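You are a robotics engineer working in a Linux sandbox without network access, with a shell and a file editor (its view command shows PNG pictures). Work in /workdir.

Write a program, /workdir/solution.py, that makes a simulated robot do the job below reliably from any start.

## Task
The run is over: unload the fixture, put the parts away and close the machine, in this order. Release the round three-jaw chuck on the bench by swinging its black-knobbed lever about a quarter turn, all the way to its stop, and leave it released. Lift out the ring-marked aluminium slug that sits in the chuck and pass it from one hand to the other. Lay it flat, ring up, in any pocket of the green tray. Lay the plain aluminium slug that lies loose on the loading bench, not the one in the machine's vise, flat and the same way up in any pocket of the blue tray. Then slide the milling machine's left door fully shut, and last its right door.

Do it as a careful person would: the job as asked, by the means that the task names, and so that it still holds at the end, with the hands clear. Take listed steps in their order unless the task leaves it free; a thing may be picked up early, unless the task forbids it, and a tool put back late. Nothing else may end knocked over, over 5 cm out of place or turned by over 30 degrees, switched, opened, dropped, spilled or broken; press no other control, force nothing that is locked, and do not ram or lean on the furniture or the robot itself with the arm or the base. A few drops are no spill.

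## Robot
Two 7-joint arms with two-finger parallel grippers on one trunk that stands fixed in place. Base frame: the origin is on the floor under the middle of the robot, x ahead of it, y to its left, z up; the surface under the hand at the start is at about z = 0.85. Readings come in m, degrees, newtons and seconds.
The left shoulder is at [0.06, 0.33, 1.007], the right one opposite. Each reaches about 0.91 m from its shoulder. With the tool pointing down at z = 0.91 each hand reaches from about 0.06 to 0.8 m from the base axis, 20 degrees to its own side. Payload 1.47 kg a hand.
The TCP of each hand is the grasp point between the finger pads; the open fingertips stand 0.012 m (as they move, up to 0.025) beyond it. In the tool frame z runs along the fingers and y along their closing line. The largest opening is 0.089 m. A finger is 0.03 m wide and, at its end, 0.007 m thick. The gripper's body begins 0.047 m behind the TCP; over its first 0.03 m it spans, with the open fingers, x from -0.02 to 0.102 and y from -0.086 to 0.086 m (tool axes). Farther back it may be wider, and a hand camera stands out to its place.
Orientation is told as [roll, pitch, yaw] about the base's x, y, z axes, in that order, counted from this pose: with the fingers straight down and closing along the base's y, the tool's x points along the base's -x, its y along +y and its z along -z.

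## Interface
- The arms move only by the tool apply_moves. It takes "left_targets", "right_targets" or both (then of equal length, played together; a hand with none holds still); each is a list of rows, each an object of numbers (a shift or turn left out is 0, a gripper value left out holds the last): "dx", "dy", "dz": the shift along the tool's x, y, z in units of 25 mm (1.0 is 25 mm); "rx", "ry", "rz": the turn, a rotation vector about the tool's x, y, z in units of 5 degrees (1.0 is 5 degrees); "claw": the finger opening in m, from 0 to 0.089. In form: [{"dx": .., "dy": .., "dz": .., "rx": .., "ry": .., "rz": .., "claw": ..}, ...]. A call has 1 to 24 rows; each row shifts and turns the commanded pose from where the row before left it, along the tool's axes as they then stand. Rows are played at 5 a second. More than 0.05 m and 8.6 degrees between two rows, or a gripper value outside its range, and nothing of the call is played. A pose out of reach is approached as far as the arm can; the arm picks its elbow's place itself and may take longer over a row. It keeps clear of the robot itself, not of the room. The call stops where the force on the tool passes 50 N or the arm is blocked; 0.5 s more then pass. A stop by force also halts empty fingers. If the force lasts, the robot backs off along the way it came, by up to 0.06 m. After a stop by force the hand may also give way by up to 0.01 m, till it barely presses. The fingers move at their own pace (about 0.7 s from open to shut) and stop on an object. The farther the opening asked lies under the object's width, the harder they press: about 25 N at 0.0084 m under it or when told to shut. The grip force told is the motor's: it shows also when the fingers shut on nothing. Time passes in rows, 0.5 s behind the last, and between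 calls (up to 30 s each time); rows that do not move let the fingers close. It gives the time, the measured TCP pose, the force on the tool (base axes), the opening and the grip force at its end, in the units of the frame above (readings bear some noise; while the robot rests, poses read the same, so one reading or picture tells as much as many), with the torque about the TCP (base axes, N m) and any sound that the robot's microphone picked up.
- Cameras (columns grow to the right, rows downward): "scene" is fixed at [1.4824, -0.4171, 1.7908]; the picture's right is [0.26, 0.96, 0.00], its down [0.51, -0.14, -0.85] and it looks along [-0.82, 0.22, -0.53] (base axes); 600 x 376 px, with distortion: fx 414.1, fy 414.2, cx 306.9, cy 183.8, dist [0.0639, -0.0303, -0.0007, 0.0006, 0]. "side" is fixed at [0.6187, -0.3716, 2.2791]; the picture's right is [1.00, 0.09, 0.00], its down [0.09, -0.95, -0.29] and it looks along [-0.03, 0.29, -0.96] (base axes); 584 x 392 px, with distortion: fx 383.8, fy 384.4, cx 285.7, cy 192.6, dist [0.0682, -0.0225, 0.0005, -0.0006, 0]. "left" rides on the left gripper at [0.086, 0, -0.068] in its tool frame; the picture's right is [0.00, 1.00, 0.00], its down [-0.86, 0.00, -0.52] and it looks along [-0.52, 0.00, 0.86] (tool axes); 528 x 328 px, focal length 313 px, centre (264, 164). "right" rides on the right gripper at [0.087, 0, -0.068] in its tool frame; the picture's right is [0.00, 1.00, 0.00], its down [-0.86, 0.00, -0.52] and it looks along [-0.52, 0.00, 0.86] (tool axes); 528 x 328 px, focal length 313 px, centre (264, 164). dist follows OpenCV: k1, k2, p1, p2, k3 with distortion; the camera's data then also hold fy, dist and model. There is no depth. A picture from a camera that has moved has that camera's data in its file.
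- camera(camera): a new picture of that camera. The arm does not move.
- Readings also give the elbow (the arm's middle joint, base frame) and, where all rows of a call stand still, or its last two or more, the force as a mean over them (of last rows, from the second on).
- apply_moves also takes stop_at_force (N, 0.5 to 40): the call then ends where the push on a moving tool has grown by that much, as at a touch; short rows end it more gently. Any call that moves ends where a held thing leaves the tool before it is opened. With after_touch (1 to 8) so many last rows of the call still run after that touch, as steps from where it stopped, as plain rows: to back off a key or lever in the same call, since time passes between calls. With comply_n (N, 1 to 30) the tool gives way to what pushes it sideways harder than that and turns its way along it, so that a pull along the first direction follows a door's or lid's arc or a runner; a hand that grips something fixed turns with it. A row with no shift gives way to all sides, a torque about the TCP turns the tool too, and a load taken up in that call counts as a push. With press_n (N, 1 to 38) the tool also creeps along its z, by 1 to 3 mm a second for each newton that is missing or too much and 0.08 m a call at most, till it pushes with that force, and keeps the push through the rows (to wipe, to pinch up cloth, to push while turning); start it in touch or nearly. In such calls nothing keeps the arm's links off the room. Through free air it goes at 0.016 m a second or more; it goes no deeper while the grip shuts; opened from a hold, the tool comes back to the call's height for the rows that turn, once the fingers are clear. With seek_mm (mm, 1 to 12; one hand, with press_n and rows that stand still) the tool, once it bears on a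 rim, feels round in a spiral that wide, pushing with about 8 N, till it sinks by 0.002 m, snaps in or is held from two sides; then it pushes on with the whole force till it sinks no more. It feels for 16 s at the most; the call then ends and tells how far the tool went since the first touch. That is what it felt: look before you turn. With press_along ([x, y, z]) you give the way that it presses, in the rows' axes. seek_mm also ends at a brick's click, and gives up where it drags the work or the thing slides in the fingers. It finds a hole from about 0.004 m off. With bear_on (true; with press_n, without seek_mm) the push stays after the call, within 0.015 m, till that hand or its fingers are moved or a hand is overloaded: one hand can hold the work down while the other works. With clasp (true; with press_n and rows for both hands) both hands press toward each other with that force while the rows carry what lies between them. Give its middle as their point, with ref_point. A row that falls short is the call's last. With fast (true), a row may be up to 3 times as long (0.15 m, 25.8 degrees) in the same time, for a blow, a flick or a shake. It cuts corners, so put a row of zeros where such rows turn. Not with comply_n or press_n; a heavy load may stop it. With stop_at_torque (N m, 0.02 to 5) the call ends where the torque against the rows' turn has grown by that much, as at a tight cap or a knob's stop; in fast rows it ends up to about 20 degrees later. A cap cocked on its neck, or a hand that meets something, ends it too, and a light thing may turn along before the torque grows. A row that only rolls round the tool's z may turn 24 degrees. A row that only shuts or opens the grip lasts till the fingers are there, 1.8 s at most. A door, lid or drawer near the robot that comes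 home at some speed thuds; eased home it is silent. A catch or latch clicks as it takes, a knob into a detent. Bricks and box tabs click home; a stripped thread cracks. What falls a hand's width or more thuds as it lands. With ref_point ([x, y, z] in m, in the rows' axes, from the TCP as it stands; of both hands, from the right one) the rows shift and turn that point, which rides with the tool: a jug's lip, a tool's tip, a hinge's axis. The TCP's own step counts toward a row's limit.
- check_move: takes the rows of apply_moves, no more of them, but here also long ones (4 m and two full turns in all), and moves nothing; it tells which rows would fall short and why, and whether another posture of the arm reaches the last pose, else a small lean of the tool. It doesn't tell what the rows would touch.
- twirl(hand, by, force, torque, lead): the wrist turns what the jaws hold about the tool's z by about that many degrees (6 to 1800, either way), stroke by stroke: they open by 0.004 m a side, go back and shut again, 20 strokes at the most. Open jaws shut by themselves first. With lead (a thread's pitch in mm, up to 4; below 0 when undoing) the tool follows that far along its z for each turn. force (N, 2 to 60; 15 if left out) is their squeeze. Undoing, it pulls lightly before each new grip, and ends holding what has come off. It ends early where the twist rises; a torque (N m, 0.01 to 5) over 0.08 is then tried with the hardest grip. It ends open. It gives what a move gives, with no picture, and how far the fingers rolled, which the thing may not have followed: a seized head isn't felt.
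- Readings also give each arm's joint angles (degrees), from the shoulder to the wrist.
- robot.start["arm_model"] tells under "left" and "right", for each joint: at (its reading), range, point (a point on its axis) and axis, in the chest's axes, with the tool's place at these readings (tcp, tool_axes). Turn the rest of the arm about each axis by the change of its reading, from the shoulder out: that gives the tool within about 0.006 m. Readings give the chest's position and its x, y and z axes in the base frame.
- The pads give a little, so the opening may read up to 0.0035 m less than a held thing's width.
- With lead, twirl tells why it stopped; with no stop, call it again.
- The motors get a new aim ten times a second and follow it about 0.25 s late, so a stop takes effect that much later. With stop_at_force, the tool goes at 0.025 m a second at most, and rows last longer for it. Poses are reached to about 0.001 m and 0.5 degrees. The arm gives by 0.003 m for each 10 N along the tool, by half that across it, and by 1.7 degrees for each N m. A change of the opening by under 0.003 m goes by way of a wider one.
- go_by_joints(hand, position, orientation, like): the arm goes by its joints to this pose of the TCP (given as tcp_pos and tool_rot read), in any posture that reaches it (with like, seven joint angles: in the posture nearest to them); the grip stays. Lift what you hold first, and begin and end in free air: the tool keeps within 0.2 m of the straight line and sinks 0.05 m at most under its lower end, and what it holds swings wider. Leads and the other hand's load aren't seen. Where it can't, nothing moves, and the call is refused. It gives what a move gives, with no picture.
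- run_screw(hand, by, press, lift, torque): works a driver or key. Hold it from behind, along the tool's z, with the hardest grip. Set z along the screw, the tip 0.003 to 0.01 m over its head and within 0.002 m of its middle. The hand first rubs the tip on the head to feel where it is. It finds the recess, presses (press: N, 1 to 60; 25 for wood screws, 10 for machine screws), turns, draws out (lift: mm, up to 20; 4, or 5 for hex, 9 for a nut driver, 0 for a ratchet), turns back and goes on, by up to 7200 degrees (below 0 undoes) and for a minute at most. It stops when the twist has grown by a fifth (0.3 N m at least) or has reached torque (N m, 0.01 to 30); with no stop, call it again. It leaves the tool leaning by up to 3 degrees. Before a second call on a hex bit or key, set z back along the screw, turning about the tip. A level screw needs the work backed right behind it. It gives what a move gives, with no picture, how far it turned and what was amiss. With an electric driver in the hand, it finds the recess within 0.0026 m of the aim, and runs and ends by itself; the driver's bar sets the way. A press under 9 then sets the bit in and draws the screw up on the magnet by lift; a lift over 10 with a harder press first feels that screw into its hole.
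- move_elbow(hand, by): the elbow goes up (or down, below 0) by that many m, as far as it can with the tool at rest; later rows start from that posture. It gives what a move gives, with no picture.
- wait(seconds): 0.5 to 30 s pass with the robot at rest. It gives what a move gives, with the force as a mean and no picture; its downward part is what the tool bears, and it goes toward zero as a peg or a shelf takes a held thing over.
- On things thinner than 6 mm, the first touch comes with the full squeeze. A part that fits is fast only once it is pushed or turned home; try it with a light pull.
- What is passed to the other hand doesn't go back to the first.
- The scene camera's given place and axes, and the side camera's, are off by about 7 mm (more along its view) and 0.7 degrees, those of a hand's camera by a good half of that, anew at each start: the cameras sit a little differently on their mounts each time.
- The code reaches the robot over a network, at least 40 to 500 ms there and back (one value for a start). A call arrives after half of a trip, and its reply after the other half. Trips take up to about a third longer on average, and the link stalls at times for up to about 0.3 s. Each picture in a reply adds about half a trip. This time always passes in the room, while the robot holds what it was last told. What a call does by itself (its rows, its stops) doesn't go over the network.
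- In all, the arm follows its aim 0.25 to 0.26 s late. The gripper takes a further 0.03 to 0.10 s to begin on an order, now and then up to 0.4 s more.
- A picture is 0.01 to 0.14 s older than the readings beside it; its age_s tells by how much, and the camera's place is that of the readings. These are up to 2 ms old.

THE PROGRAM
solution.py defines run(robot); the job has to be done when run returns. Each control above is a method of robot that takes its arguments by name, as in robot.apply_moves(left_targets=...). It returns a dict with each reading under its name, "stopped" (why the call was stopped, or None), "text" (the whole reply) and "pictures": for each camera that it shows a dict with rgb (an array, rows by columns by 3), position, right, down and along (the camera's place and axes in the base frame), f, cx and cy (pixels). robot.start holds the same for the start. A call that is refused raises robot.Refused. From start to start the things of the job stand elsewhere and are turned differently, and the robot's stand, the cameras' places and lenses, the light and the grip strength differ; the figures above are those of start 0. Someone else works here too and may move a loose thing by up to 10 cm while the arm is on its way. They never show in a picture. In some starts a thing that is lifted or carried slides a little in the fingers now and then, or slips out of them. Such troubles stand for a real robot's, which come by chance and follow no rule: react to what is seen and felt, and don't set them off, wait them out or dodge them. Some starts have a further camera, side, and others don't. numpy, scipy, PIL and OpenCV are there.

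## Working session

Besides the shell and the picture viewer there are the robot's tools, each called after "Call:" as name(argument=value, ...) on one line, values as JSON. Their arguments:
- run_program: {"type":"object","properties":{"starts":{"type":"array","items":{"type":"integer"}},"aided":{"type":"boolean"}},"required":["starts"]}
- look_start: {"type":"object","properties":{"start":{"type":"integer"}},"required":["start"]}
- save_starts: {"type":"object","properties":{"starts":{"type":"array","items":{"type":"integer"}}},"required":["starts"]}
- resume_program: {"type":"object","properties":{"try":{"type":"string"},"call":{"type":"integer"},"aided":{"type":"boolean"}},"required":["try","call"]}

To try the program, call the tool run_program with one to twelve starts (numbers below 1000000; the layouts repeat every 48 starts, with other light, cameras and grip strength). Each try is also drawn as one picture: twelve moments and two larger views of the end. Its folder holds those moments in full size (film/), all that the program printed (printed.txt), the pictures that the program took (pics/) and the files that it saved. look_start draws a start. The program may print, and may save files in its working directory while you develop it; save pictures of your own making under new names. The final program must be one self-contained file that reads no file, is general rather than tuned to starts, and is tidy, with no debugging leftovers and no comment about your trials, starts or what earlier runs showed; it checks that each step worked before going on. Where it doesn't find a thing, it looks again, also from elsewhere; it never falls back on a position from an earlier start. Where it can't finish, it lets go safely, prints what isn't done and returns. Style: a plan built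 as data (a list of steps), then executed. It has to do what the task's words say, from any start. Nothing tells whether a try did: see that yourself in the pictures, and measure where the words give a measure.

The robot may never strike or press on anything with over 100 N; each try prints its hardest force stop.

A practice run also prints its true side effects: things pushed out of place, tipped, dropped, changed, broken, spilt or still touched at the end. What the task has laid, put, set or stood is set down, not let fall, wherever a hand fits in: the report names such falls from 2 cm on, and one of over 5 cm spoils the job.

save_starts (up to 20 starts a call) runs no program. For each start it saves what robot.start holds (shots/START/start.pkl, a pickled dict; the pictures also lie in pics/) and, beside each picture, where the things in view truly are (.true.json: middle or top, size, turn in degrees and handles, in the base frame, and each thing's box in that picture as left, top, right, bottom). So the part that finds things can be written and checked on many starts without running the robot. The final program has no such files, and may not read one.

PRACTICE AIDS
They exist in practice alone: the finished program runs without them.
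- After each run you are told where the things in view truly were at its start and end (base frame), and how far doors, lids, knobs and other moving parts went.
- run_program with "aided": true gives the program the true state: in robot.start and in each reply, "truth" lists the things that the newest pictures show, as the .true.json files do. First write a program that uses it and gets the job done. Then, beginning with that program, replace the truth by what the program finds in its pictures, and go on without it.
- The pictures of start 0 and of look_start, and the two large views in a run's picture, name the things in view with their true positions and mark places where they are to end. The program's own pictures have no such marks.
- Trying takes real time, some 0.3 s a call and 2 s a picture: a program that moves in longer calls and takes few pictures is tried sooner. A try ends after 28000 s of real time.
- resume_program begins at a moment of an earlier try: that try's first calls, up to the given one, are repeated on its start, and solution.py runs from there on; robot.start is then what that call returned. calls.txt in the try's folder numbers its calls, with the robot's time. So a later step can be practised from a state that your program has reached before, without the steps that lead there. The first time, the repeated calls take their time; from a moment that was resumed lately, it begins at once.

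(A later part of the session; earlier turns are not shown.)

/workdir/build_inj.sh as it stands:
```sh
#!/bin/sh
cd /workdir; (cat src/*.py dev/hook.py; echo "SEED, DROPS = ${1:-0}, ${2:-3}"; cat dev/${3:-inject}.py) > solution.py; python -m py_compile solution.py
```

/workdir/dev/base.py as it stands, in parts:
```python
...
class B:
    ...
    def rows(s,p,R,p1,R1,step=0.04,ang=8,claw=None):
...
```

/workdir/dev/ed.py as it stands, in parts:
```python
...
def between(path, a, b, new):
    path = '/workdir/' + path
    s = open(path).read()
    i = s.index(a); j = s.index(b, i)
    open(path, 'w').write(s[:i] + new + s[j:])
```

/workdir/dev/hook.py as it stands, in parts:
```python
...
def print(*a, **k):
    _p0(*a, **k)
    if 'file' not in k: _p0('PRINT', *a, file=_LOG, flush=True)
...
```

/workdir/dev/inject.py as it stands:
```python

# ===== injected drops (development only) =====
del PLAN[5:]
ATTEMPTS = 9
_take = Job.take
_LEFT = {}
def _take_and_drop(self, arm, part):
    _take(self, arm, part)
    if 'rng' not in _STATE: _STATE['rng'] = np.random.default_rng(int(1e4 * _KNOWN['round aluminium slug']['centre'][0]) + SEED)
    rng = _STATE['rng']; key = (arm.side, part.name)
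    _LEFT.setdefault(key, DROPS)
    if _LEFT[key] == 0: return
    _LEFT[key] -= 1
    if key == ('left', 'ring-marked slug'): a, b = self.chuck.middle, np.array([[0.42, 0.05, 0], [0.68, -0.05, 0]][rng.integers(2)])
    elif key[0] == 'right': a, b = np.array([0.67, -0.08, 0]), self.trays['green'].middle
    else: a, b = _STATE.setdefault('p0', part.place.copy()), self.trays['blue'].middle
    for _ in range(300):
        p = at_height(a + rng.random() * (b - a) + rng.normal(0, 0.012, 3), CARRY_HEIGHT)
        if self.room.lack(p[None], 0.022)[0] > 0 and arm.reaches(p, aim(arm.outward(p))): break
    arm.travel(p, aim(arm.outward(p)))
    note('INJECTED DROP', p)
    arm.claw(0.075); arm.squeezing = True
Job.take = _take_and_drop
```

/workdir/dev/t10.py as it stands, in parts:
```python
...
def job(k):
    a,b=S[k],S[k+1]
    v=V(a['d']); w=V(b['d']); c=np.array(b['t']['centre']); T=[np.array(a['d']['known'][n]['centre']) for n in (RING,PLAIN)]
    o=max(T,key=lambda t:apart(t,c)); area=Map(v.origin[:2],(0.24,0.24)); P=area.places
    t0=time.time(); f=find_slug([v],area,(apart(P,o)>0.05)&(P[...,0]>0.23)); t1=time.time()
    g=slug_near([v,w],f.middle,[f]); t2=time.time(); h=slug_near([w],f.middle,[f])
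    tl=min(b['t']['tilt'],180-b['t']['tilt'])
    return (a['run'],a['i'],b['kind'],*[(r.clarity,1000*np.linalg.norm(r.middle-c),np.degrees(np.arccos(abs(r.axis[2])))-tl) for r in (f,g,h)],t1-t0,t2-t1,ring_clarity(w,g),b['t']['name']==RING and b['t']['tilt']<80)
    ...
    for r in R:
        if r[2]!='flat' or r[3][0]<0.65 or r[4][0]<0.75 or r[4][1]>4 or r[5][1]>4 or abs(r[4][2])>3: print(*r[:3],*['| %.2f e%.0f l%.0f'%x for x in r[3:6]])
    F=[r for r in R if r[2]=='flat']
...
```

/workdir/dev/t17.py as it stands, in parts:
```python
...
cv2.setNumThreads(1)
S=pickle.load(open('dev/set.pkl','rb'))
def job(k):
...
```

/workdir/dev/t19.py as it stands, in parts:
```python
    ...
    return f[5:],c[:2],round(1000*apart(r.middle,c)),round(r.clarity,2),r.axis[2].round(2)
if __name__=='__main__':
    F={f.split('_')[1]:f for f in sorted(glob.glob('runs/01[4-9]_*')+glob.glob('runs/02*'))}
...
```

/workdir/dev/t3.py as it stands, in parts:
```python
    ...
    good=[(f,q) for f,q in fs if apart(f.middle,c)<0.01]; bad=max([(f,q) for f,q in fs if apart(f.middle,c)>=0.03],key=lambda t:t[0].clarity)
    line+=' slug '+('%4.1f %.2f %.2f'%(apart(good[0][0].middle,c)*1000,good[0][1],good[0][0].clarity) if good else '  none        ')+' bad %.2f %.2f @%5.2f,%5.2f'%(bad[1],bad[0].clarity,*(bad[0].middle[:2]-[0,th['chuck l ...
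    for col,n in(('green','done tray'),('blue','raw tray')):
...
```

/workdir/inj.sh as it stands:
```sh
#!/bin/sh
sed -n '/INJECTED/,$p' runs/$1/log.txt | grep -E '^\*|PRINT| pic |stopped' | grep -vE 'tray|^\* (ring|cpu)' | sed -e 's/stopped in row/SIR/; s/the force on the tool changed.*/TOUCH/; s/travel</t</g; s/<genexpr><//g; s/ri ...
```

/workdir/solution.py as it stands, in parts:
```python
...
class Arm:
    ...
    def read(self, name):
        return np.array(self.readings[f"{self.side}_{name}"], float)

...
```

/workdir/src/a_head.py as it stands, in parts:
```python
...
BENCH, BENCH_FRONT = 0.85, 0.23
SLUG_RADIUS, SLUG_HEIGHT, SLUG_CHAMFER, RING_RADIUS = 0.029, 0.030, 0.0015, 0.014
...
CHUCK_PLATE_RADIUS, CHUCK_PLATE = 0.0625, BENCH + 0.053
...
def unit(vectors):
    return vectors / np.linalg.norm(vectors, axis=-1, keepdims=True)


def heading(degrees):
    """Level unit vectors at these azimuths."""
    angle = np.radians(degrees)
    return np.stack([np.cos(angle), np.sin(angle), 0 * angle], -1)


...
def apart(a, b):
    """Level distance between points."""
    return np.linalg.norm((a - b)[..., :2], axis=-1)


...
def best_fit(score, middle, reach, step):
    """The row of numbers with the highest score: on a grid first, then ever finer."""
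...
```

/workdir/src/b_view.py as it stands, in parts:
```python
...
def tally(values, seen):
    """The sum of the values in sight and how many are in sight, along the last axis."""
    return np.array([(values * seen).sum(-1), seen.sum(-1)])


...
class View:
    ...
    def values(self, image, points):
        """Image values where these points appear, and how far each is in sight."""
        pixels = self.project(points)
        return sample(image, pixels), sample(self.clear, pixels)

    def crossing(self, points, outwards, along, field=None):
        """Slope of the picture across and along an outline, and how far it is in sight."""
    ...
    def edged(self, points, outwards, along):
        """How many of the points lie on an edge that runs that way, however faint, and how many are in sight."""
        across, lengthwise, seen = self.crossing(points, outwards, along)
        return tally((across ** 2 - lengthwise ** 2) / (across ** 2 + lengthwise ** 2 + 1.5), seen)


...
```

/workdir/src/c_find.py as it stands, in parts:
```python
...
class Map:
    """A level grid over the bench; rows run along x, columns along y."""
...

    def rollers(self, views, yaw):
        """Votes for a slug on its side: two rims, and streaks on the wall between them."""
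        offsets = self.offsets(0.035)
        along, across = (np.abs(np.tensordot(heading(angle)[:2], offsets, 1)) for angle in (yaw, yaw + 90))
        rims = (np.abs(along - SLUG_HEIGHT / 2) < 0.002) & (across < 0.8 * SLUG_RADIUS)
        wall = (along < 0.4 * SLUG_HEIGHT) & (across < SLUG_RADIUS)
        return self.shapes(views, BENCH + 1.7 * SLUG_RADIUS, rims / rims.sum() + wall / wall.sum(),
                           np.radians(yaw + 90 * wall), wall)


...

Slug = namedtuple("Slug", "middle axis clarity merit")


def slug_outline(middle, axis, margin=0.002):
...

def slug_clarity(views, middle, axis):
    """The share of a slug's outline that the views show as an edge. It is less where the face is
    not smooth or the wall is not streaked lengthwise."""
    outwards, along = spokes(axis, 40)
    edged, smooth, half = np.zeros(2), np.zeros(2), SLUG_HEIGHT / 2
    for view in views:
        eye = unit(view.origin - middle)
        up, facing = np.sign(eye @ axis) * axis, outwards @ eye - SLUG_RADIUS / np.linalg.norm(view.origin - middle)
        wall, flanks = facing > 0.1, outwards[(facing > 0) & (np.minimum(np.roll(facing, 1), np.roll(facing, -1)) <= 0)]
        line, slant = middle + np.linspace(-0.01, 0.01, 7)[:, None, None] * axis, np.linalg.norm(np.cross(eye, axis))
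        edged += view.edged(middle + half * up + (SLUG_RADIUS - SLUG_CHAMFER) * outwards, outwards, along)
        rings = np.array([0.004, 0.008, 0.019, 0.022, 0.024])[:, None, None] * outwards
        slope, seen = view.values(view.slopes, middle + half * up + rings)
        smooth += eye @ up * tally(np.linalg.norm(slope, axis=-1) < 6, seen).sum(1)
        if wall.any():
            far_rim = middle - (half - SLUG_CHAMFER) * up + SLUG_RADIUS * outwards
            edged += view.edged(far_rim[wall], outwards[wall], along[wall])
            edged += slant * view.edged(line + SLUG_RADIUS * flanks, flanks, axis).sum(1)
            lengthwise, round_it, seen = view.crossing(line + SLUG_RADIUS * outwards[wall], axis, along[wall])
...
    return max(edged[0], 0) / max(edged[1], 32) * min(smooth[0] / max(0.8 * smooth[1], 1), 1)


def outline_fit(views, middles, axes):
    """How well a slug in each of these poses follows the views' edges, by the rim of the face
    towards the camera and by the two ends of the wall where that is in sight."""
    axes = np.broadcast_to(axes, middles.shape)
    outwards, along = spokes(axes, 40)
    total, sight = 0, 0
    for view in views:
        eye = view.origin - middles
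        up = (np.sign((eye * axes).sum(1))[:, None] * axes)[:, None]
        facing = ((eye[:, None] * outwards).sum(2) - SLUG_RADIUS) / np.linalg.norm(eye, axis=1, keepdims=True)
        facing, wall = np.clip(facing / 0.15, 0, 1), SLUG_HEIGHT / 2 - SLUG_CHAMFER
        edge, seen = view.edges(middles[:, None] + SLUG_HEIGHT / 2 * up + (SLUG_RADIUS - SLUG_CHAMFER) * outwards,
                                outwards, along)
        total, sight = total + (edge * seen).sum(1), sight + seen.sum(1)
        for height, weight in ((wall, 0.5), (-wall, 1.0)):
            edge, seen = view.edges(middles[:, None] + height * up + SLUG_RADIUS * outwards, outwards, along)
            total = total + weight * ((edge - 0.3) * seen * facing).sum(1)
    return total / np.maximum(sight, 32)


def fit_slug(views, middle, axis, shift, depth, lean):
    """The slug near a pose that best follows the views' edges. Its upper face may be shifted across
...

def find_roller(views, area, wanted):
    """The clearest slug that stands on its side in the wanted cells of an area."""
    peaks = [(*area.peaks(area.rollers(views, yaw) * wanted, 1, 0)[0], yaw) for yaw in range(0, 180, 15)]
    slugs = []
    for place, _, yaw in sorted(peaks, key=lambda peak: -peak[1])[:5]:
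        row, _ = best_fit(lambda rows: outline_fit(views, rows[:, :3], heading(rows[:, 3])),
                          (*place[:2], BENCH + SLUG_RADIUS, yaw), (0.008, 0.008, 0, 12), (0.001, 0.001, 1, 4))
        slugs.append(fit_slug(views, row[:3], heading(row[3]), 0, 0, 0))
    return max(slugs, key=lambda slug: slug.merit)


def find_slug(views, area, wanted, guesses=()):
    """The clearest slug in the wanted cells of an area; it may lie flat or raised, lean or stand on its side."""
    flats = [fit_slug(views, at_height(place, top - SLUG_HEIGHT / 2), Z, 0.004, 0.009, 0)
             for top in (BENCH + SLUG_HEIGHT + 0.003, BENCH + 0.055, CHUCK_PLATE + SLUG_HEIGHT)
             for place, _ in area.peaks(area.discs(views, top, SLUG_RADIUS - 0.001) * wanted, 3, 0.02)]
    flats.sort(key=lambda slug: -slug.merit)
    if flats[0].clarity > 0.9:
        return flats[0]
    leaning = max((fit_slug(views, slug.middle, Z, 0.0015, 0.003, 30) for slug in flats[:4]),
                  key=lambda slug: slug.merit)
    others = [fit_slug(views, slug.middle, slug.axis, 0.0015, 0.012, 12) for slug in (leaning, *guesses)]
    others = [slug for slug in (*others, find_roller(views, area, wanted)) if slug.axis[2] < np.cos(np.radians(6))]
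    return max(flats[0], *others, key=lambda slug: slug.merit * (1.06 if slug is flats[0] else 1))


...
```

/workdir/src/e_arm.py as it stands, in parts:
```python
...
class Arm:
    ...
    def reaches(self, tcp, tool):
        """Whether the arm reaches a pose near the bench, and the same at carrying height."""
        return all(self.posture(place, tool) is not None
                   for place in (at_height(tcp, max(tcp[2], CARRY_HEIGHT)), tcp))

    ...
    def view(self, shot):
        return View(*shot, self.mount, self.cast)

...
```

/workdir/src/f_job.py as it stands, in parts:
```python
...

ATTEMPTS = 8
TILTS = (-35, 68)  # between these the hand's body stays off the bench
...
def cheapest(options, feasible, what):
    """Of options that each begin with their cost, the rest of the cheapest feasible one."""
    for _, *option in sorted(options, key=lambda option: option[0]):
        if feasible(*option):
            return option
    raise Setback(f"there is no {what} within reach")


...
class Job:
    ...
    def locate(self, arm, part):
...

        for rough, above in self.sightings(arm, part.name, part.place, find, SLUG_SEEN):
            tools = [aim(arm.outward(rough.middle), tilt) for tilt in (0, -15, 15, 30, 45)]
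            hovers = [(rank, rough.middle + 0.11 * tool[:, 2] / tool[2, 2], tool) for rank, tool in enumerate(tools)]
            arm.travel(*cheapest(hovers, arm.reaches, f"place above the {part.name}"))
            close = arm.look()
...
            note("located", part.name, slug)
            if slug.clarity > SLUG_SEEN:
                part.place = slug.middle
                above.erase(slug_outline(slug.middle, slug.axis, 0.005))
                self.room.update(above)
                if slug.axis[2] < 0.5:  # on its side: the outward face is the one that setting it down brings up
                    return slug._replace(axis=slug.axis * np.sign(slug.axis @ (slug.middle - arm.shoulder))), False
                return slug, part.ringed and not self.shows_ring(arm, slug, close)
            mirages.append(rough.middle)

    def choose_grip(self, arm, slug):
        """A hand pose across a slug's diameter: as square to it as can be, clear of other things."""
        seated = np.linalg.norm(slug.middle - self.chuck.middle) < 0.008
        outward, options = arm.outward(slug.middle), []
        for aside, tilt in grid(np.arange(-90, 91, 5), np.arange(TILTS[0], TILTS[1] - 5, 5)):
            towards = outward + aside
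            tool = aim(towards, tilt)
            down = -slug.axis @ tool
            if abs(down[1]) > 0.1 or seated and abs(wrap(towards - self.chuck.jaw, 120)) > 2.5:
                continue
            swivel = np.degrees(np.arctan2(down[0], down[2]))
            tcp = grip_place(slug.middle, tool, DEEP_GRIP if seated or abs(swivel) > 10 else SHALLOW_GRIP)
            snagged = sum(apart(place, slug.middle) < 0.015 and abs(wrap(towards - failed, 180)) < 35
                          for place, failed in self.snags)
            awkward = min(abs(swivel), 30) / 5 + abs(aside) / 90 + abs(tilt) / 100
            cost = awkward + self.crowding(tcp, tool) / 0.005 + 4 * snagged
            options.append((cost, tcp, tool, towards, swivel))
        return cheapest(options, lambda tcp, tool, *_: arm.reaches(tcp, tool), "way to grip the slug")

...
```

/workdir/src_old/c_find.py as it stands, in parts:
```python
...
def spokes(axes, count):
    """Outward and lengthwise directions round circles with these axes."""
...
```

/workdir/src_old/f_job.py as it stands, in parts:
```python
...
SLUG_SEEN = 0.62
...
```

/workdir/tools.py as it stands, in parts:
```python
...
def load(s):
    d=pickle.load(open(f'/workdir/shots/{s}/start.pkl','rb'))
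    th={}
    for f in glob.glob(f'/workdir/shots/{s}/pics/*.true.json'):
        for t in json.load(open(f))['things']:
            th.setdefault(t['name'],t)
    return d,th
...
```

```bash
cd /workdir; cat > dev/e1.py <<'EOF'
from dev.ed import *
sub('src/f_job.py','''            if slug.clarity > SLUG_SEEN:
                part.place''','''            if slug.clarity > SLUG_SEEN and apart(slug.middle, other) > SLUG_RADIUS:
                part.place''')
sub('src/f_job.py','''        return cheapest(options, lambda tcp, tool, *_: arm.reaches(tcp, tool), "way to grip the slug")''',
'''        return cheapest(options, lambda tcp, tool, *_: arm.reaches(tcp, tool) and arm.reaches(tcp + 0.06 * Z, tool),
                        "way to grip the slug")''')
sub('src/f_job.py','ATTEMPTS = 8','ATTEMPTS = 10')
sub('dev/inject.py','ATTEMPTS = 9\n','')
EOF
python -m dev.e1; W=115 ./inj.sh 020_start30 | grep -B7 -A8 "gripped anew" | grep -v "lower<\|search" | head -40; ./build_inj.sh 5 2
```

```text
!!: the R left the right hand.
pic 47 R[0.382 -0.101 0.879] tilt 90
(49) * located R ([ 0.3814 -0.1011 0.879 ] [-0.9336 0.3584 0. ] 0.788 0.768)
* grip [ 0.3869 -0.1036 0.891 ] -59.251 -90.000 0.011
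pic 50 R[0.38 -0.1 0.962] tilt 90
* held [ 0.3793 -0.1002 0.9608] offset [-0.0065 0. 0.0135] -90.480 0.856
!!: the R has to be set down and gripped anew.
* set down [ 0.3922 -0.0936 0.8901] 68.000
pic 51 R[0.401 -0.1 0.865] tilt 0
(53) * located R ([ 0.4018 -0.0996 0.8674] Z 0.839 1.051)
* grip [ 0.4018 -0.0996 0.8884] 25.000 0.000 0.000
pic 54 R[0.4 -0.101 0.951] tilt 0
* held [ 0.4002 -0.1018 0.9497] offset [-0.0025 0. 0.0255] 0.000 1.594
--
(67) * held [0.5019 0.1993 0.9504] offset [-0.001 0. 0.0237] -0.480 1.288
* INJECTED DROP [0.4338 0.2407 0.975 ]
!!: the plain slug left the left hand.
(70) * located plain slug ([0.4412 0.2718 0.882 ] [0.1956 0.9806 0.0136] 0.662 0.628)
* grip [0.4427 0.2776 0.894 ] 84.113 -89.221 0.000
(71) * held [0.4409 0.2711 0.959 ] offset [-0.0061 0. 0.0159] -89.221 0.737
!!: the plain slug has to be set down and gripped anew.
* set down [0.4487 0.3523 0.8906] 68.000
(74) * located plain slug ([0.4498 0.3388 0.8648] Z 0.929 1.164)
* grip [0.4498 0.3388 0.8858] 0.000 0.000 0.000
(75) * held [0.4457 0.3367 0.9508] offset [-0.0014 0. 0.0233] 0.000 1.286
(76) * held [0.3944 0.2098 0.9516] offset [-0.0016 0. 0.0234] 0.000 1.067
(77) * held [0.4249 0.2001 0.9004] offset [-0.0013 0. 0.0229] 0.000 1.308
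```

Call:
run_program(starts=[29,31], aided=true)

```text
start 29: the program ran to its end; ended at 469 s after 241 calls; force stops 0; side effects: marked was dropped, not set down; ring-marked aluminium slug was let fall 6 cm into its place; picture: runs/021_start29/film.png
truly, at the start (base frame, m): chuck lever middle [0.539, 0.301, 0.896], turned to 90.3 degrees (shut 0.0, open 100.0); ring-marked aluminium slug middle [0.64, 0.36, 0.918], turned -90.0 degrees; done tray top [0.372, -0.234, 0.855], turned 105.0 degrees; round aluminium slug middle [0.474, 0.291, 0.865], turned 80.0 degrees; raw tray top [0.341, 0.082, 0.855], turned -75.0 degrees; left sliding door middle [0.969, 0.541, 1.372], slid to 0.353 (shut 0.0, open 0.353); right sliding door middle [0.969, -0.577, 1.372], slid to 0.353 (shut 0.0, open 0.353)
truly, at the end (base frame, m): chuck lever middle [0.582, 0.461, 0.896], turned to -0.0 degrees (shut 0.0, open 100.0); ring-marked aluminium slug middle [0.41, -0.225, 0.87], turned -93.0 degrees; done tray top [0.371, -0.234, 0.855], turned 105.0 degrees; round aluminium slug middle [0.397, 0.022, 0.87], turned -166.0 degrees; raw tray top [0.342, 0.084, 0.855], turned -75.0 degrees; left sliding door middle [0.969, 0.541, 1.372], slid to 0.353 (shut 0.0, open 0.353); right sliding door middle [0.969, -0.577, 1.372], slid to 0.353 (shut 0.0, open 0.353); green parts tray middle [0.371, -0.234, 0.859], turned 105.0 degrees; inspection stamp middle [0.525, -0.25, 0.885], turned -85.0 degrees; right chuck jaw middle [0.614, 0.315, 0.911], slid to -0.0 (shut 0.0, open 0.01); ink pad middle [0.525, -0.36, 0.856], turned -93.0 degrees; left chuck jaw middle [0.614, 0.405, 0.911], slid to -0.0 (shut 0.0, open 0.01); chip brush middle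 [0.61, -0.33, 0.858], turned 88.0 degrees; oilstone middle [0.555, 0.15, 0.862], turned -15.0 degrees; blue parts tray middle [0.342, 0.084, 0.859], turned -75.0 degrees; rear chuck jaw middle [0.692, 0.36, 0.911], slid to -0.0 (shut 0.0, open 0.01)
truly, parts that move: chuck lever turns from 0 (shut) to 100 (open) degrees: 90.3 at the start, -0 to 90.3 on the way, -0 at the end; left sliding door slides from 0 (shut) to 353 (open) mm: 353 at the start, 353 to 353 on the way, 353 at the end; right sliding door slides from 0 (shut) to 353 (open) mm: 353 at the start, 353 to 353 on the way, 353 at the end; right chuck jaw slides from 0 (shut) to 10 (open) mm: 7.9 at the start, -0 to 7.9 on the way, -0 at the end; left chuck jaw slides from 0 (shut) to 10 (open) mm: 7.9 at the start, -0 to 7.9 on the way, -0 at the end; rear chuck jaw slides from 0 (shut) to 10 (open) mm: 7.9 at the start, -0 to 7.9 on the way, -0 at the end; gauge plunger knob slides from 0 (shut) to 15 (open) mm: -0 at the start, -0 to -0 on the way, -0 at the end
Trying again: the ring-marked slug left the left hand.
Trying again: the ring-marked slug left the left hand.
Trying again: the ring-marked slug left the right hand.
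Trying again: the ring-marked slug left the right hand.
Trying again: the plain slug left the left hand.
Trying again: the plain slug has to be set down and gripped anew.
Trying again: the plain slug left the left hand.
The job is done.

start 31: the program ran to its end; ended at 589 s after 245 calls; force stops 0; side effects: stone was pushed out of place; marked doesn't lie flat; picture: runs/021_start31/film.png
truly, at the start (base frame, m): chuck lever middle [0.539, 0.301, 0.896], turned to 90.3 degrees (shut 0.0, open 100.0); ring-marked aluminium slug middle [0.64, 0.36, 0.918], turned -90.0 degrees; done tray top [0.292, -0.375, 0.855], turned -94.0 degrees; round aluminium slug middle [0.509, 0.433, 0.865], turned 116.0 degrees; raw tray top [0.329, 0.288, 0.855], turned 116.0 degrees; left sliding door middle [0.969, 0.541, 1.372], slid to 0.353 (shut 0.0, open 0.353); right sliding door middle [0.969, -0.577, 1.372], slid to 0.353 (shut 0.0, open 0.353)
truly, at the end (base frame, m): chuck lever middle [0.582, 0.461, 0.896], turned to -0.0 degrees (shut 0.0, open 100.0); ring-marked aluminium slug middle [0.666, 0.332, 0.931], turned -70.0 degrees; done tray top [0.292, -0.375, 0.855], turned -94.0 degrees; round aluminium slug middle [0.509, 0.433, 0.865], turned 116.0 degrees; raw tray top [0.329, 0.288, 0.855], turned 116.0 degrees; left sliding door middle [0.969, 0.541, 1.372], slid to 0.353 (shut 0.0, open 0.353); right sliding door middle [0.969, -0.577, 1.372], slid to 0.353 (shut 0.0, open 0.353); blue parts tray middle [0.329, 0.288, 0.859], turned 116.0 degrees; green parts tray middle [0.292, -0.375, 0.859], turned -94.0 degrees; inspection stamp middle [0.525, -0.25, 0.885], turned -85.0 degrees; right chuck jaw middle [0.614,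 0.315, 0.911], slid to -0.0 (shut 0.0, open 0.01); ink pad middle [0.525, -0.36, 0.856], turned -93.0 degrees; left chuck jaw middle [0.614, 0.405, 0.911], slid to -0.0 (shut 0.0, open 0.01); chip brush middle [0.61, -0.33, 0.858], turned 88.0 degrees; rear chuck jaw middle [0.692, 0.36, 0.911], slid to -0.0 (shut 0.0, open 0.01)
truly, parts that move: chuck lever turns from 0 (shut) to 100 (open) degrees: 90.3 at the start, -0 to 90.3 on the way, -0 at the end; left sliding door slides from 0 (shut) to 353 (open) mm: 353 at the start, 353 to 353 on the way, 353 at the end; right sliding door slides from 0 (shut) to 353 (open) mm: 353 at the start, 353 to 353 on the way, 353 at the end; right chuck jaw slides from 0 (shut) to 10 (open) mm: 7.9 at the start, -0 to 7.9 on the way, -0 at the end; left chuck jaw slides from 0 (shut) to 10 (open) mm: 7.9 at the start, -0 to 7.9 on the way, -0 at the end; rear chuck jaw slides from 0 (shut) to 10 (open) mm: 7.9 at the start, -0 to 7.9 on the way, -0 at the end; gauge plunger knob slides from 0 (shut) to 15 (open) mm: -0 at the start, -0 to -0 on the way, -0 at the end; clamp drawer slides from 0 (shut) to 380 (open) mm: 0 at the start, 0 to 0 on the way, 0 at the end
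Trying again: the ring-marked slug left the left hand.
Trying again: the ring-marked slug left the left hand.
Trying again: the left hand did not get hold of the ring-marked slug.
Trying again: the ring-marked slug is nowhere to be seen.
Trying again: the left hand did not get hold of the ring-marked slug.
Trying again: the ring-marked slug is nowhere to be seen.
Trying again: the ring-marked slug is nowhere to be seen.
Trying again: the ring-marked slug is nowhere to be seen.
Trying again: the left hand did not get hold of the ring-marked slug.
Trying again: the ring-marked slug is nowhere to be seen.
Stopped: the ring-marked slug is nowhere to be seen. Not done: pass the ring-marked slug from hand to hand; lay the ring-marked slug in the green tray; lay the plain slug in the blue tray.
```

```bash
cd /workdir; W=115 ./inj.sh 021_start31 | awk '/INJECTED/{n++} n>=2' | sed -n '1,34p'; grep "MOVED oil" runs/021_start31/log.txt | cut -c1-100
```

```text
* INJECTED DROP [0.6281 0.3144 0.975 ]
!!: the R left the left hand.
pic 15 R[0.666 0.332 0.931] tilt 90
(16) * search R ([0.6681 0.339 0.8903] Z 0.584 0.409)
(17) * located R ([0.6689 0.3414 0.8944] [-0.0435 -0.2415 0.9694] 0.486 0.338)
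(18) * search R ([0.609 0.3628 0.9116] [-0.4795 0.1546 0.8638] 0.486 0.435)
(19) * search R ([0.7541 0.1562 0.879 ] [0.0781 0.9969 0. ] 0.409 0.379)
(20) * search R ([0.4394 0.2804 0.879 ] [0.9587 0.2844 0. ] 0.406 0.302)
(21) * search R ([0.5252 0.1551 0.879 ] [0.309 0.9511 0. ] 0.614 0.503)
(22) * search again R ([0.567 0.1489 0.879 ] [0.2507 0.9681 0. ] 0.625 0.572)
(23) * located R ([0.5642 0.15 0.8792] [ 0.2505 0.9667 -0.0523] 0.594 0.613)
* grip [0.5632 0.1441 0.8912] -79.369 -86.989 0.001
!!: the left hand did not get hold of the R.
(24) (25) * search R ([0.5911 0.1392 0.879 ] [0.2588 0.9659 0. ] 0.561 0.542)
(26) * located R ([0.5863 0.146 0.879 ] [0.2588 0.9659 0. ] 0.526 0.488)
(27) * search R ([0.6798 0.3331 0.879 ] [-0.9365 0.3505 0. ] 0.440 0.354)
(28) * search R ([0.5268 0.1554 0.879 ] [0.2588 0.9659 0. ] 0.428 0.265)
(29) * search R ([0.5967 0.3557 0.8775] [0.3812 0.2272 0.8961] 0.531 0.442)
(30) * search R ([ 0.5737 -0.2383 0.879 ] [ 0.9986 -0.0523 0. ] 0.474 0.384)
(31) * search R ([0.4405 0.2932 0.879 ] [0.924 0.3824 0. ] 0.426 0.296)
(32) * search R ([ 0.5247 -0.1441 0.901 ] [-0.3804 0.072 0.922 ] 0.392 0.267)
!!: the R is nowhere to be seen.
(33) (34) * search R ([0.5905 0.1448 0.879 ] [0.2588 0.9659 0. ] 0.656 0.636)
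(35) * located R ([0.5878 0.1459 0.8788] [ 0.2586 0.9646 -0.0523] 0.554 0.569)
* grip [0.5864 0.1401 0.8908] -84.388 -87.000 0.013
!!: the left hand did not get hold of the R.
(36) (37) * search R ([0.5954 0.1384 0.879 ] [0.2507 0.9681 0. ] 0.628 0.644)
(38) * located R ([0.6092 0.1404 0.8807] [0.2588 0.9659 0. ] 0.482 0.415)
(39) * search R ([0.6691 0.3321 0.9132] [-0.3192 -0.4345 0.8422] 0.415 0.330)
(40) * search R ([0.3466 0.1465 0.879 ] [-0.0872 0.9962 0. ] 0.335 0.185)
(41) * search R ([0.6098 0.3645 0.9105] [-0.5027 0.1946 0.8423] 0.447 0.407)
(42) * search R ([ 0.5722 -0.2434 0.879 ] [ 0.9969 -0.0781 0. ] 0.464 0.384)
(43) * search R ([0.4799 0.4377 0.9312] [-0.4518 -0.0705 0.8893] 0.580 0.365)
(44) * search again R ([0.6048 0.3574 0.8777] Z 0.530 0.402)
```

```bash
cd /workdir; python -m dev.mkset; cat > dev/e1.py <<'EOF'
from dev.ed import *
sub('src/c_find.py','''    def rollers(self, views, yaw):
        """Votes for a slug on its side: two rims''','''    def rollers(self, views, floor, yaw):
        """Votes for a slug on its side at this floor height: two rims''')
sub('src/c_find.py','BENCH + 1.7 * SLUG_RADIUS','floor + 1.7 * SLUG_RADIUS')
between('src/c_find.py','def find_roller','def find_slug','''def find_roller(views, area, wanted, floor):
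    """The clearest slug that stands on its side in the wanted cells of an area, at this floor height."""
    peaks = [(*area.peaks(area.rollers(views, floor, yaw) * wanted, 1, 0)[0], yaw) for yaw in range(0, 180, 15)]
    slugs = []
    for place, _, yaw in sorted(peaks, key=lambda peak: -peak[1])[:4]:
        row, _ = best_fit(lambda rows: outline_fit(views, rows[:, :3], heading(rows[:, 3])),
                          (*place[:2], floor + SLUG_RADIUS, yaw), (0.008, 0.008, 0, 12), (0.001, 0.001, 1, 4))
        slugs.append(fit_slug(views, row[:3], heading(row[3]), 0, 0, 0))
    return max(slugs, key=lambda slug: slug.merit)


''')
sub('src/c_find.py','''    others = [slug for slug in (*others, find_roller(views, area, wanted)) if slug.axis[2] < np.cos(np.radians(6))]
''','''    others += [find_roller(views, area, wanted, floor) for floor in (BENCH, CHUCK_PLATE)]
    others = [slug for slug in others if slug.axis[2] < np.cos(np.radians(6))]
''')
sub('src/c_find.py','''            lengthwise, round_it, seen = view.crossing(line + SLUG_RADIUS * outwards[wall], axis, along[wall])
            smooth += 3 * slant * tally(np.abs(lengthwise) < 4 + 0.3 * np.abs(round_it), seen).sum(1)
''','''            streaks = view.edged(line + SLUG_RADIUS * outwards[wall], along[wall], axis).sum(1)
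            smooth += 10 * slant * (1 - axis[2] ** 2) * streaks * (STREAK, 1)
''')
EOF
cp -r src src_v3; python -m dev.e1; cat > dev/t20.py <<'EOF'
from dev.lib import *
import dev.lib as L
from multiprocessing import Pool
cv2.setNumThreads(1)
S=pickle.load(open('dev/set.pkl','rb'))
def streak(v,m,axis):
    outwards,along=spokes(axis,40); eye=unit(v.origin-m); wall=outwards@eye-SLUG_RADIUS/np.linalg.norm(v.origin-m)>0.1
    line=m+np.linspace(-0.01,0.01,7)[:,None,None]*axis
    s=v.edged(line+SLUG_RADIUS*outwards[wall],along[wall],axis).sum(1); return s[0]/max(s[1],1)
def job(k):
    L.STREAK=100
    a=S[k]; v=V(a['d']); c=np.array(a['t']['centre']); K=a['d']['known']; T=[np.array(K[n]['centre']) for n in (RING,PLAIN)]
    area=Map(c[:2],(0.14,0.2)) if a['close'] else Map(v.origin[:2],(0.24,0.24)); P=area.places
    out=[]
    if a['kind']=='side':
        r=find_roller([v],area,apart(P,c)<0.03,BENCH if c[2]<0.9 else CHUCK_PLATE); out.append((1,a['run'],a['i'],a['close'],round(1000*np.linalg.norm(r.middle-c)),r.clarity,streak(v,r.middle,r.axis)))
    for fl in (BENCH,CHUCK_PLATE):
        r=find_roller([v],area,(apart(P,T[0])>0.08)&(apart(P,T[1])>0.08)&(P[...,0]>0.23),fl)
        near=min((x for x in K.values() if 'centre' in x),key=lambda x:apart(np.array(x['centre']),r.middle))['name']
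        out.append((0,a['run'],a['i'],a['close'],near,r.clarity,streak(v,r.middle,r.axis)))
    return out
if __name__=='__main__':
    R=sum(Pool(2).map(job,[k for k,a in enumerate(S) if a['kind']=='side' or k%6==0]),[])
    print(*['%s e%d %.2f %.2f;'%('c' if r[3] else 'f',*r[4:]) for r in R if r[0]])
    for r in sorted([r for r in R if not r[0]],key=lambda r:-r[5]*min(1,max(r[6],0.1)/0.6))[:8]: print(*r[1:5],'%.2f %.2f'%r[5:])
    print([ '%.2f %.2f'%r[5:] for r in R if r[4]=='oilstone'][:12])
EOF
OMP_NUM_THREADS=1 OPENBLAS_NUM_THREADS=1 python -m dev.t20
```

```text
Counter({('flat', False): 246, ('flat', True): 225, ('lean', False): 38, ('side', False): 24, ('lean', True): 18, ('side', True): 7})
f e4 0.47 0.71; f e1 0.77 0.70; f e3 0.63 0.66; f e3 0.60 0.59; c e0 0.85 0.66; f e1 0.82 0.63; f e2 0.73 0.63; f e5 0.51 0.57; f e2 0.71 0.64; f e2 0.69 0.77; f e8 0.68 0.56; f e0 0.77 0.68; f e1 0.75 0.69; f e1 0.81 0.69; f e5 0.64 0.49; c e1 0.66 0.56; f e2 0.66 0.75; f e7 0.65 0.55; c e1 0.79 0.60; f e0 0.71 0.71; f e2 0.78 0.70; c e1 0.74 0.60; f e5 0.85 0.81; f e5 0.55 0.71; f e5 0.67 0.70; c e6 0.82 0.71; f e1 0.58 0.58; c e1 0.69 0.53; f e3 0.57 0.47; f e11 0.48 0.43; c e2 0.58 0.47;
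020_start38 39 False job card 0.51 0.38
021_start29 25 False chip brush 0.36 0.49
018_start38 37 False inspection stamp 0.41 0.43
016_start20 13 False job card 0.51 0.30
018_start27 13 False left chuck jaw 0.48 0.30
014_start33 8 False spoked aluminium wheel 0.38 0.38
016_start20 13 False job card 0.58 0.24
020_start30 31 True job card 0.38 0.35
['0.18 0.19', '0.05 0.04', '0.33 0.07', '0.31 0.22', '0.67 0.13', '0.27 0.20', '0.30 0.06', '0.30 0.29', '0.23 0.08', '0.30 0.10', '0.42 0.15', '0.45 0.15']
```

```bash
cd /workdir; cat > dev/e1.py <<'EOF'
from dev.ed import *
between('src/c_find.py','def slug_clarity','def outline_fit','''def slug_clarity(views, middle, axis):
    """The share of a slug's outline that the views show as an edge. It counts less where the face
    is not smooth or, on a slug that stands on its side, where the wall is not streaked lengthwise."""
    outwards, along = spokes(axis, 40)
    line = middle + np.linspace(-0.01, 0.01, 7)[:, None, None] * axis
    outline, surface, standing = np.zeros(2), np.zeros(2), abs(axis[2]) < 0.5
    for view in views:
        eye = view.origin - middle
        up, facing = np.sign(eye @ axis) * axis, (outwards @ eye - SLUG_RADIUS) / np.linalg.norm(eye)
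        face, wall = middle + SLUG_HEIGHT / 2 * up, facing > 0.1
        outline += view.edged(face + (SLUG_RADIUS - SLUG_CHAMFER) * outwards, outwards, along)
        if wall.any():
            far_rim = face - (SLUG_HEIGHT - SLUG_CHAMFER) * up + SLUG_RADIUS * outwards
            flanks = outwards[(facing > 0) & (np.minimum(np.roll(facing, 1), np.roll(facing, -1)) <= 0)]
            outline += view.edged(far_rim[wall], outwards[wall], along[wall])
            outline += facing.max() * view.edged(line + SLUG_RADIUS * flanks, flanks, axis).sum(1)
        if not standing:
            slope, seen = view.values(view.slopes, face + np.multiply.outer(SMOOTH_RADII, outwards))
            surface += tally(np.linalg.norm(slope, axis=-1) < 6, seen).sum(1)
        elif wall.any():
            surface += view.edged(line + SLUG_RADIUS * outwards[wall], along[wall], axis).sum(1)
    usual = 0.5 if standing else 0.75
    return max(outline[0], 0) / max(outline[1], 32) * np.clip(surface[0] / max(usual * surface[1], 1), 0, 1)


''')
sub('src/c_find.py','''"middle axis clarity merit")
''','''"middle axis clarity merit")
SMOOTH_RADII = (0.004, 0.008, 0.019, 0.022, 0.024)  # on a slug's face, clear of its ring and its rim
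''')
EOF
python -m dev.e1; cat > dev/t21.py <<'EOF'
from dev.lib import *
from multiprocessing import Pool
cv2.setNumThreads(1)
S=pickle.load(open('dev/set.pkl','rb'))
def job(k):
    a=S[k]; v=V(a['d']); K=a['d']['known']; T=[np.array(K[n]['centre']) for n in (RING,PLAIN)]
    area=Map(v.origin[:2],(0.24,0.24)); P=area.places
    r=find_slug([v],area,(apart(P,T[0])>0.09)&(apart(P,T[1])>0.09)&(P[...,0]>0.23))
    near=min((x for x in K.values() if 'centre' in x),key=lambda x:apart(np.array(x['centre']),r.middle))['name']
    return a['run'],a['i'],near,r.clarity,r.axis[2]
if __name__=='__main__':
    R=Pool(2).map(job,[k for k,a in enumerate(S) if not a['close'] and k%5==0])
    print(len(R),*['%s %.2f %.1f;'%r[2:] for r in sorted(R,key=lambda r:-r[3])[:8]])
EOF
export OMP_NUM_THREADS=1 OPENBLAS_NUM_THREADS=1; sed -i "s/if r\[2\]!='flat' or r\[3\]\[0\]<0.65 or r\[4\]\[0\]<0.75 or r\[4\]\[1\]>4 or r\[5\]\[1\]>4 or abs(r\[4\]\[2\])>3/if r[3][0]<0.58 or r[4][0]<0.65 or r[4][1]>4.5 or abs(r[4][2])>4/; s/; h=slug_near(\[w\],f.middle,\[f\])/; h=g/; s/for x in r\[3:6\]/for x in r[3:5]/" dev/t10.py; timeout 570 python -m dev.t10
```

```text
015_start22 8 flat | 0.97 e3 l0 | 0.64 e1 l0
018_start38 27 flat | 0.71 e16 l7 | 0.71 e6 l0
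019_start28 36 flat | 0.62 e45 l0 | 0.86 e5 l0
019_start28 41 flat | 0.98 e9 l0 | 0.80 e3 l7
019_start28 57 side | 0.63 e5 l0 | 0.64 e1 l0
180 err joint [1.23 2.46 6.1 ] single [1.23 2.46 6.1 ] cpu [1.15 3.77]
ring [0.43 0.69 0.71 0.71] [0.28 0.29 0.87 0.95]
```

```bash
cd /workdir; export OMP_NUM_THREADS=1 OPENBLAS_NUM_THREADS=1; timeout 570 python -m dev.t21
```

```text
71 left chuck jaw 0.57 0.9; blue parts tray 0.54 0.9; left chuck jaw 0.54 0.9; chip brush 0.53 1.0; oilstone 0.52 0.9; left chuck jaw 0.51 1.0; chip brush 0.51 0.8; right chuck jaw 0.51 1.0;
```

```bash
cd /workdir; cat > final.sh <<'EOF'
#!/bin/sh
cd /workdir; cat src/*.py | grep -vE '^\s*note\(' > solution.py; python -m py_compile solution.py
EOF
chmod +x final.sh; ./final.sh; grep -n "note" solution.py; awk 'length>120' solution.py; wc -l solution.py; python - <<'EOF'
import ast,re,collections
src=open('/workdir/solution.py').read(); t=ast.parse(src)
names=collections.Counter(re.findall(r'[A-Za-z_][A-Za-z_0-9]*',src))
for n in ast.walk(t):
    if isinstance(n,(ast.FunctionDef,ast.ClassDef)) and names[n.name]<2: print('unused def',n.name)
    if isinstance(n,ast.Name) and isinstance(n.ctx,ast.Store) and n.id.isupper() and names[n.id]<2: print('unused const',n.id)
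for f in ast.walk(t):
    if isinstance(f,ast.FunctionDef):
        st={n.id for n in ast.walk(f) if isinstance(n,ast.Name) and isinstance(n.ctx,ast.Store)}|{a.arg for a in f.args.args}
        ld={n.id for n in ast.walk(f) if isinstance(n,ast.Name) and isinstance(n.ctx,ast.Load)}
        if st-ld-{'_','self'}: print(f.name,st-ld-{'_','self'})
EOF
sed -n '/^class Job/,/def release_chuck/p;/def crowding/,/def meeting_place/p' solution.py
```

```text
        if not (flat and ring_as_asked and tray.clarity > TRAY_SEEN and apart(slug.middle, pockets(tray)[index]) < 0.01):
1277 solution.py
class Job:
    def __init__(self, robot):
        self.readings = dict(robot.start)
        self.arms = {side: Arm(robot, side, self.readings) for side in ("left", "right")}
        self.parts = {"ring-marked": Part("ring-marked slug", True), "plain": Part("plain slug", False)}
        self.room = Room()
        self.chuck, self.clamped, self.seam = None, None, None
        self.trays, self.handles = {}, {}
        self.snags = []  # slug places and hand azimuths at which a grip has failed

    # ----- looking

    def survey(self):
        """Learn how the cameras sit, and get a first idea of where things are."""
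        views = []
        shots = {arm: [arm.picture()] for arm in self.arms.values()}
        for arm in self.arms.values():
            arm.park()
            shots[arm].append(arm.picture())
            arm.mount = fit_mount([arm.view(shot) for shot in shots[arm]])
            views += [arm.view(shot) for shot in shots[arm]]
        for view in views:
            self.room.update(view)
        self.chuck = find_chuck(views)
        self.trays = {colour: find_tray(views, colour) for colour in TRAY_HUES}
        plain = find_slug(views, self.room, apart(self.room.places, self.chuck.middle) > 0.1)
        self.parts["plain"].place = plain.middle

    def look_down(self, arm, place):
        view = arm.look_down(place)
        self.room.update(view)
        return view

    def sightings(self, arm, name, near, find, least):
        """Each sighting of a thing from straight above: first where it is expected, then from elsewhere."""
        for place in [near, *sorted(LOOKOUTS * (1, arm.sign, 1), key=lambda lookout: apart(lookout, near))]:
            view = self.look_down(arm, place)
            found = find(view)
            if found.clarity > least and apart(found.middle, place) > 0.06:
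                view = self.look_down(arm, found.middle)
                found = find(view)
            if found.clarity > least:
                yield found, view
        raise Mishap(f"the {name} is nowhere to be seen")

    def shows_ring(self, arm, slug, view):
        """Whether a slug's face bears the ring; against glare, a second look is taken from above."""
        return ring_clarity(view, slug) > RING_SEEN or ring_clarity(arm.look_down(slug.middle), slug) > RING_SEEN

    # ----- chuck

    def release_chuck(self, side):
    def crowding(self, tcps, tool):
        """How far the low parts of an open hand would stand over things on the bench."""
        points, radii = tcps[..., None, :] + HAND[:, :3] @ tool.T, HAND[:, 3]
        heights = points[..., 2] - radii * np.hypot(*tool[:2, 2]) - BENCH
        return (self.room.lack(points, radii + 0.005) * np.clip((0.08 - heights) / 0.06, 0, 1)).max(-1)

    def locate(self, arm, part):
        """Find a slug from above and make sure of it from close by; tell also whether it is upside down."""
        other, = (each.place for each in self.parts.values() if each is not part)
        mirages = []

        def find(view):
            area = Map(view.origin[:2], (0.24, 0.24))
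            wanted = area.places[..., 0] > BENCH_FRONT
            for place in mirages:
                wanted &= apart(area.places, place) > 0.025
            slug = find_slug([view], area, wanted & (apart(area.places, other) > 0.045))
            berth = min(0.13, apart(part.place, other) / 2)  # the other slug may have been moved this far
            if apart(slug.middle, other) < berth and slug_near([view], other).clarity < SLUG_SEEN:
                return find_slug([view], area, wanted & (apart(area.places, other) > berth))
            return slug

        for rough, above in self.sightings(arm, part.name, part.place, find, SLUG_SEEN):
            tools = [aim(arm.outward(rough.middle), tilt) for tilt in (0, -15, 15, 30, 45)]
            hovers = [(rank, rough.middle + 0.11 * tool[:, 2] / tool[2, 2], tool) for rank, tool in enumerate(tools)]
            arm.travel(*cheapest(hovers, arm.reaches, f"place above the {part.name}"))
            close = arm.look()
            slug = slug_near([above, close], rough.middle, [rough])
            if slug.clarity > SLUG_SEEN and apart(slug.middle, other) > SLUG_RADIUS:
                part.place = slug.middle
                above.erase(slug_outline(slug.middle, slug.axis, 0.005))
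                self.room.update(above)
                if slug.axis[2] < 0.5:  # on its side: the outward face is the one that setting it down brings up
                    return slug._replace(axis=slug.axis * np.sign(slug.axis @ (slug.middle - arm.shoulder))), False
                return slug, part.ringed and not self.shows_ring(arm, slug, close)
            mirages.append(rough.middle)

    def choose_grip(self, arm, slug):
        """A hand pose across a slug's diameter: as square to it as can be, clear of other things."""
        seated = np.linalg.norm(slug.middle - self.chuck.middle) < 0.008
        outward, options = arm.outward(slug.middle), []
        for aside, tilt in grid(np.arange(-90, 91, 5), np.arange(TILTS[0], TILTS[1] - 5, 5)):
            towards = outward + aside
            tool = aim(towards, tilt)
            down = -slug.axis @ tool
            if abs(down[1]) > 0.1 or seated and abs(wrap(towards - self.chuck.jaw, 120)) > 2.5:
                continue
            swivel = np.degrees(np.arctan2(down[0], down[2]))
            tcp = grip_place(slug.middle, tool, DEEP_GRIP if seated or abs(swivel) > 10 else SHALLOW_GRIP)
            snagged = sum(apart(place, slug.middle) < 0.015 and abs(wrap(towards - failed, 180)) < 35
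                          for place, failed in self.snags)
            awkward = min(abs(swivel), 30) / 5 + abs(aside) / 90 + abs(tilt) / 100
            cost = awkward + self.crowding(tcp, tool) / 0.005 + 4 * snagged
            options.append((cost, tcp, tool, towards, swivel))
        return cheapest(options, lambda tcp, tool, *_: arm.reaches(tcp, tool) and arm.reaches(tcp + 0.06 * Z, tool),
                        "way to grip the slug")

    def take(self, arm, part):
        """Pick a slug up so that it hangs level and the right way up under an upright hand."""
        slug, upside_down = self.locate(arm, part)
        tcp, tool, towards, swivel = self.choose_grip(arm, slug)
        arm.travel(at_height(tcp, max(CARRY_HEIGHT, tcp[2] + 0.06)), tool)
        self.snags.append((slug.middle, towards))
        arm.go(tcp, tool, stop_at_force=6)
        arm.pick(part, swivel)
        self.snags.pop()
        arm.go(tcp + 0.02 * Z, tool, stop_at_force=15)
        arm.rise()
        arm.look_at_load()
        if abs(arm.swivel) > 12:
            raise Mishap(f"the {part.name} has to be set down and gripped anew")
        if upside_down:
            self.tip_over(arm)
            raise Mishap(f"the {part.name} lay upside down and has to be turned over")

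    def tip_over(self, arm):
        """Stand the held slug on its side and grip it there anew, so that setting it down turns it over."""
        part = arm.load
        for tilt, next_tilt, swivel in ((-arm.swivel, -20, 20), (TILTS[1], 0, -90)):
            self.touch_down(arm, tilt, next_tilt)
            tool = aim(arm.facing, next_tilt)
            arm.release()
            arm.go(grip_place(part.place, tool, SIDE_GRIP), tool, stop_at_force=12)
            arm.pick(part, swivel)

    def touch_down(self, arm, tilt, next_tilt):
        """Bring the held slug down on bare bench close by with the hand at a tilt, where it can be
        gripped again at the next."""
        here = arm.load.place
        spots, options = WORK_SPOTS * (1, arm.sign, 1) + (BENCH + SLUG_RADIUS) * Z, []
        for towards in (arm.facing, *(arm.outward(here) + np.array([0, -75, 75]))):
            tool = aim(towards, tilt)
            tcps = spots - tool @ arm.offset
            lack = self.room.lack(spots, 0.055) + self.crowding(tcps, tool)
            costs = abs(wrap(towards - arm.facing)) / 1000 + apart(spots, here) + 10 * lack
            options += zip(costs, spots, tcps, itertools.repeat(tool))
        _, tcp, tool = cheapest(options, lambda spot, tcp, tool: arm.reaches(spot, aim(arm.outward(spot), next_tilt))
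                                and arm.reaches(tcp, tool), "bare spot for the slug")
        if apart(tcp, arm.tcp) < 0.03 and np.allclose(tool, arm.tool, atol=0.2):
            arm.go(at_height(tcp, arm.tcp[2]), tool)
        else:
            arm.rise()
            arm.travel(at_height(tcp, CARRY_HEIGHT), tool)
        if not arm.lower(BENCH):
            raise Mishap("no bench was felt under the slug")

    def clear_hands(self):
        """Park the hands, an empty one first; what they hold is set down."""
        for arm in sorted(self.arms.values(), key=lambda arm: arm.holding):
            if arm.holding:
                self.touch_down(arm, np.clip(-arm.swivel, *TILTS), 0)
            if not arm.parked:
                arm.withdraw()
            arm.park()

    def meeting_place(self, giver, taker, near):
```

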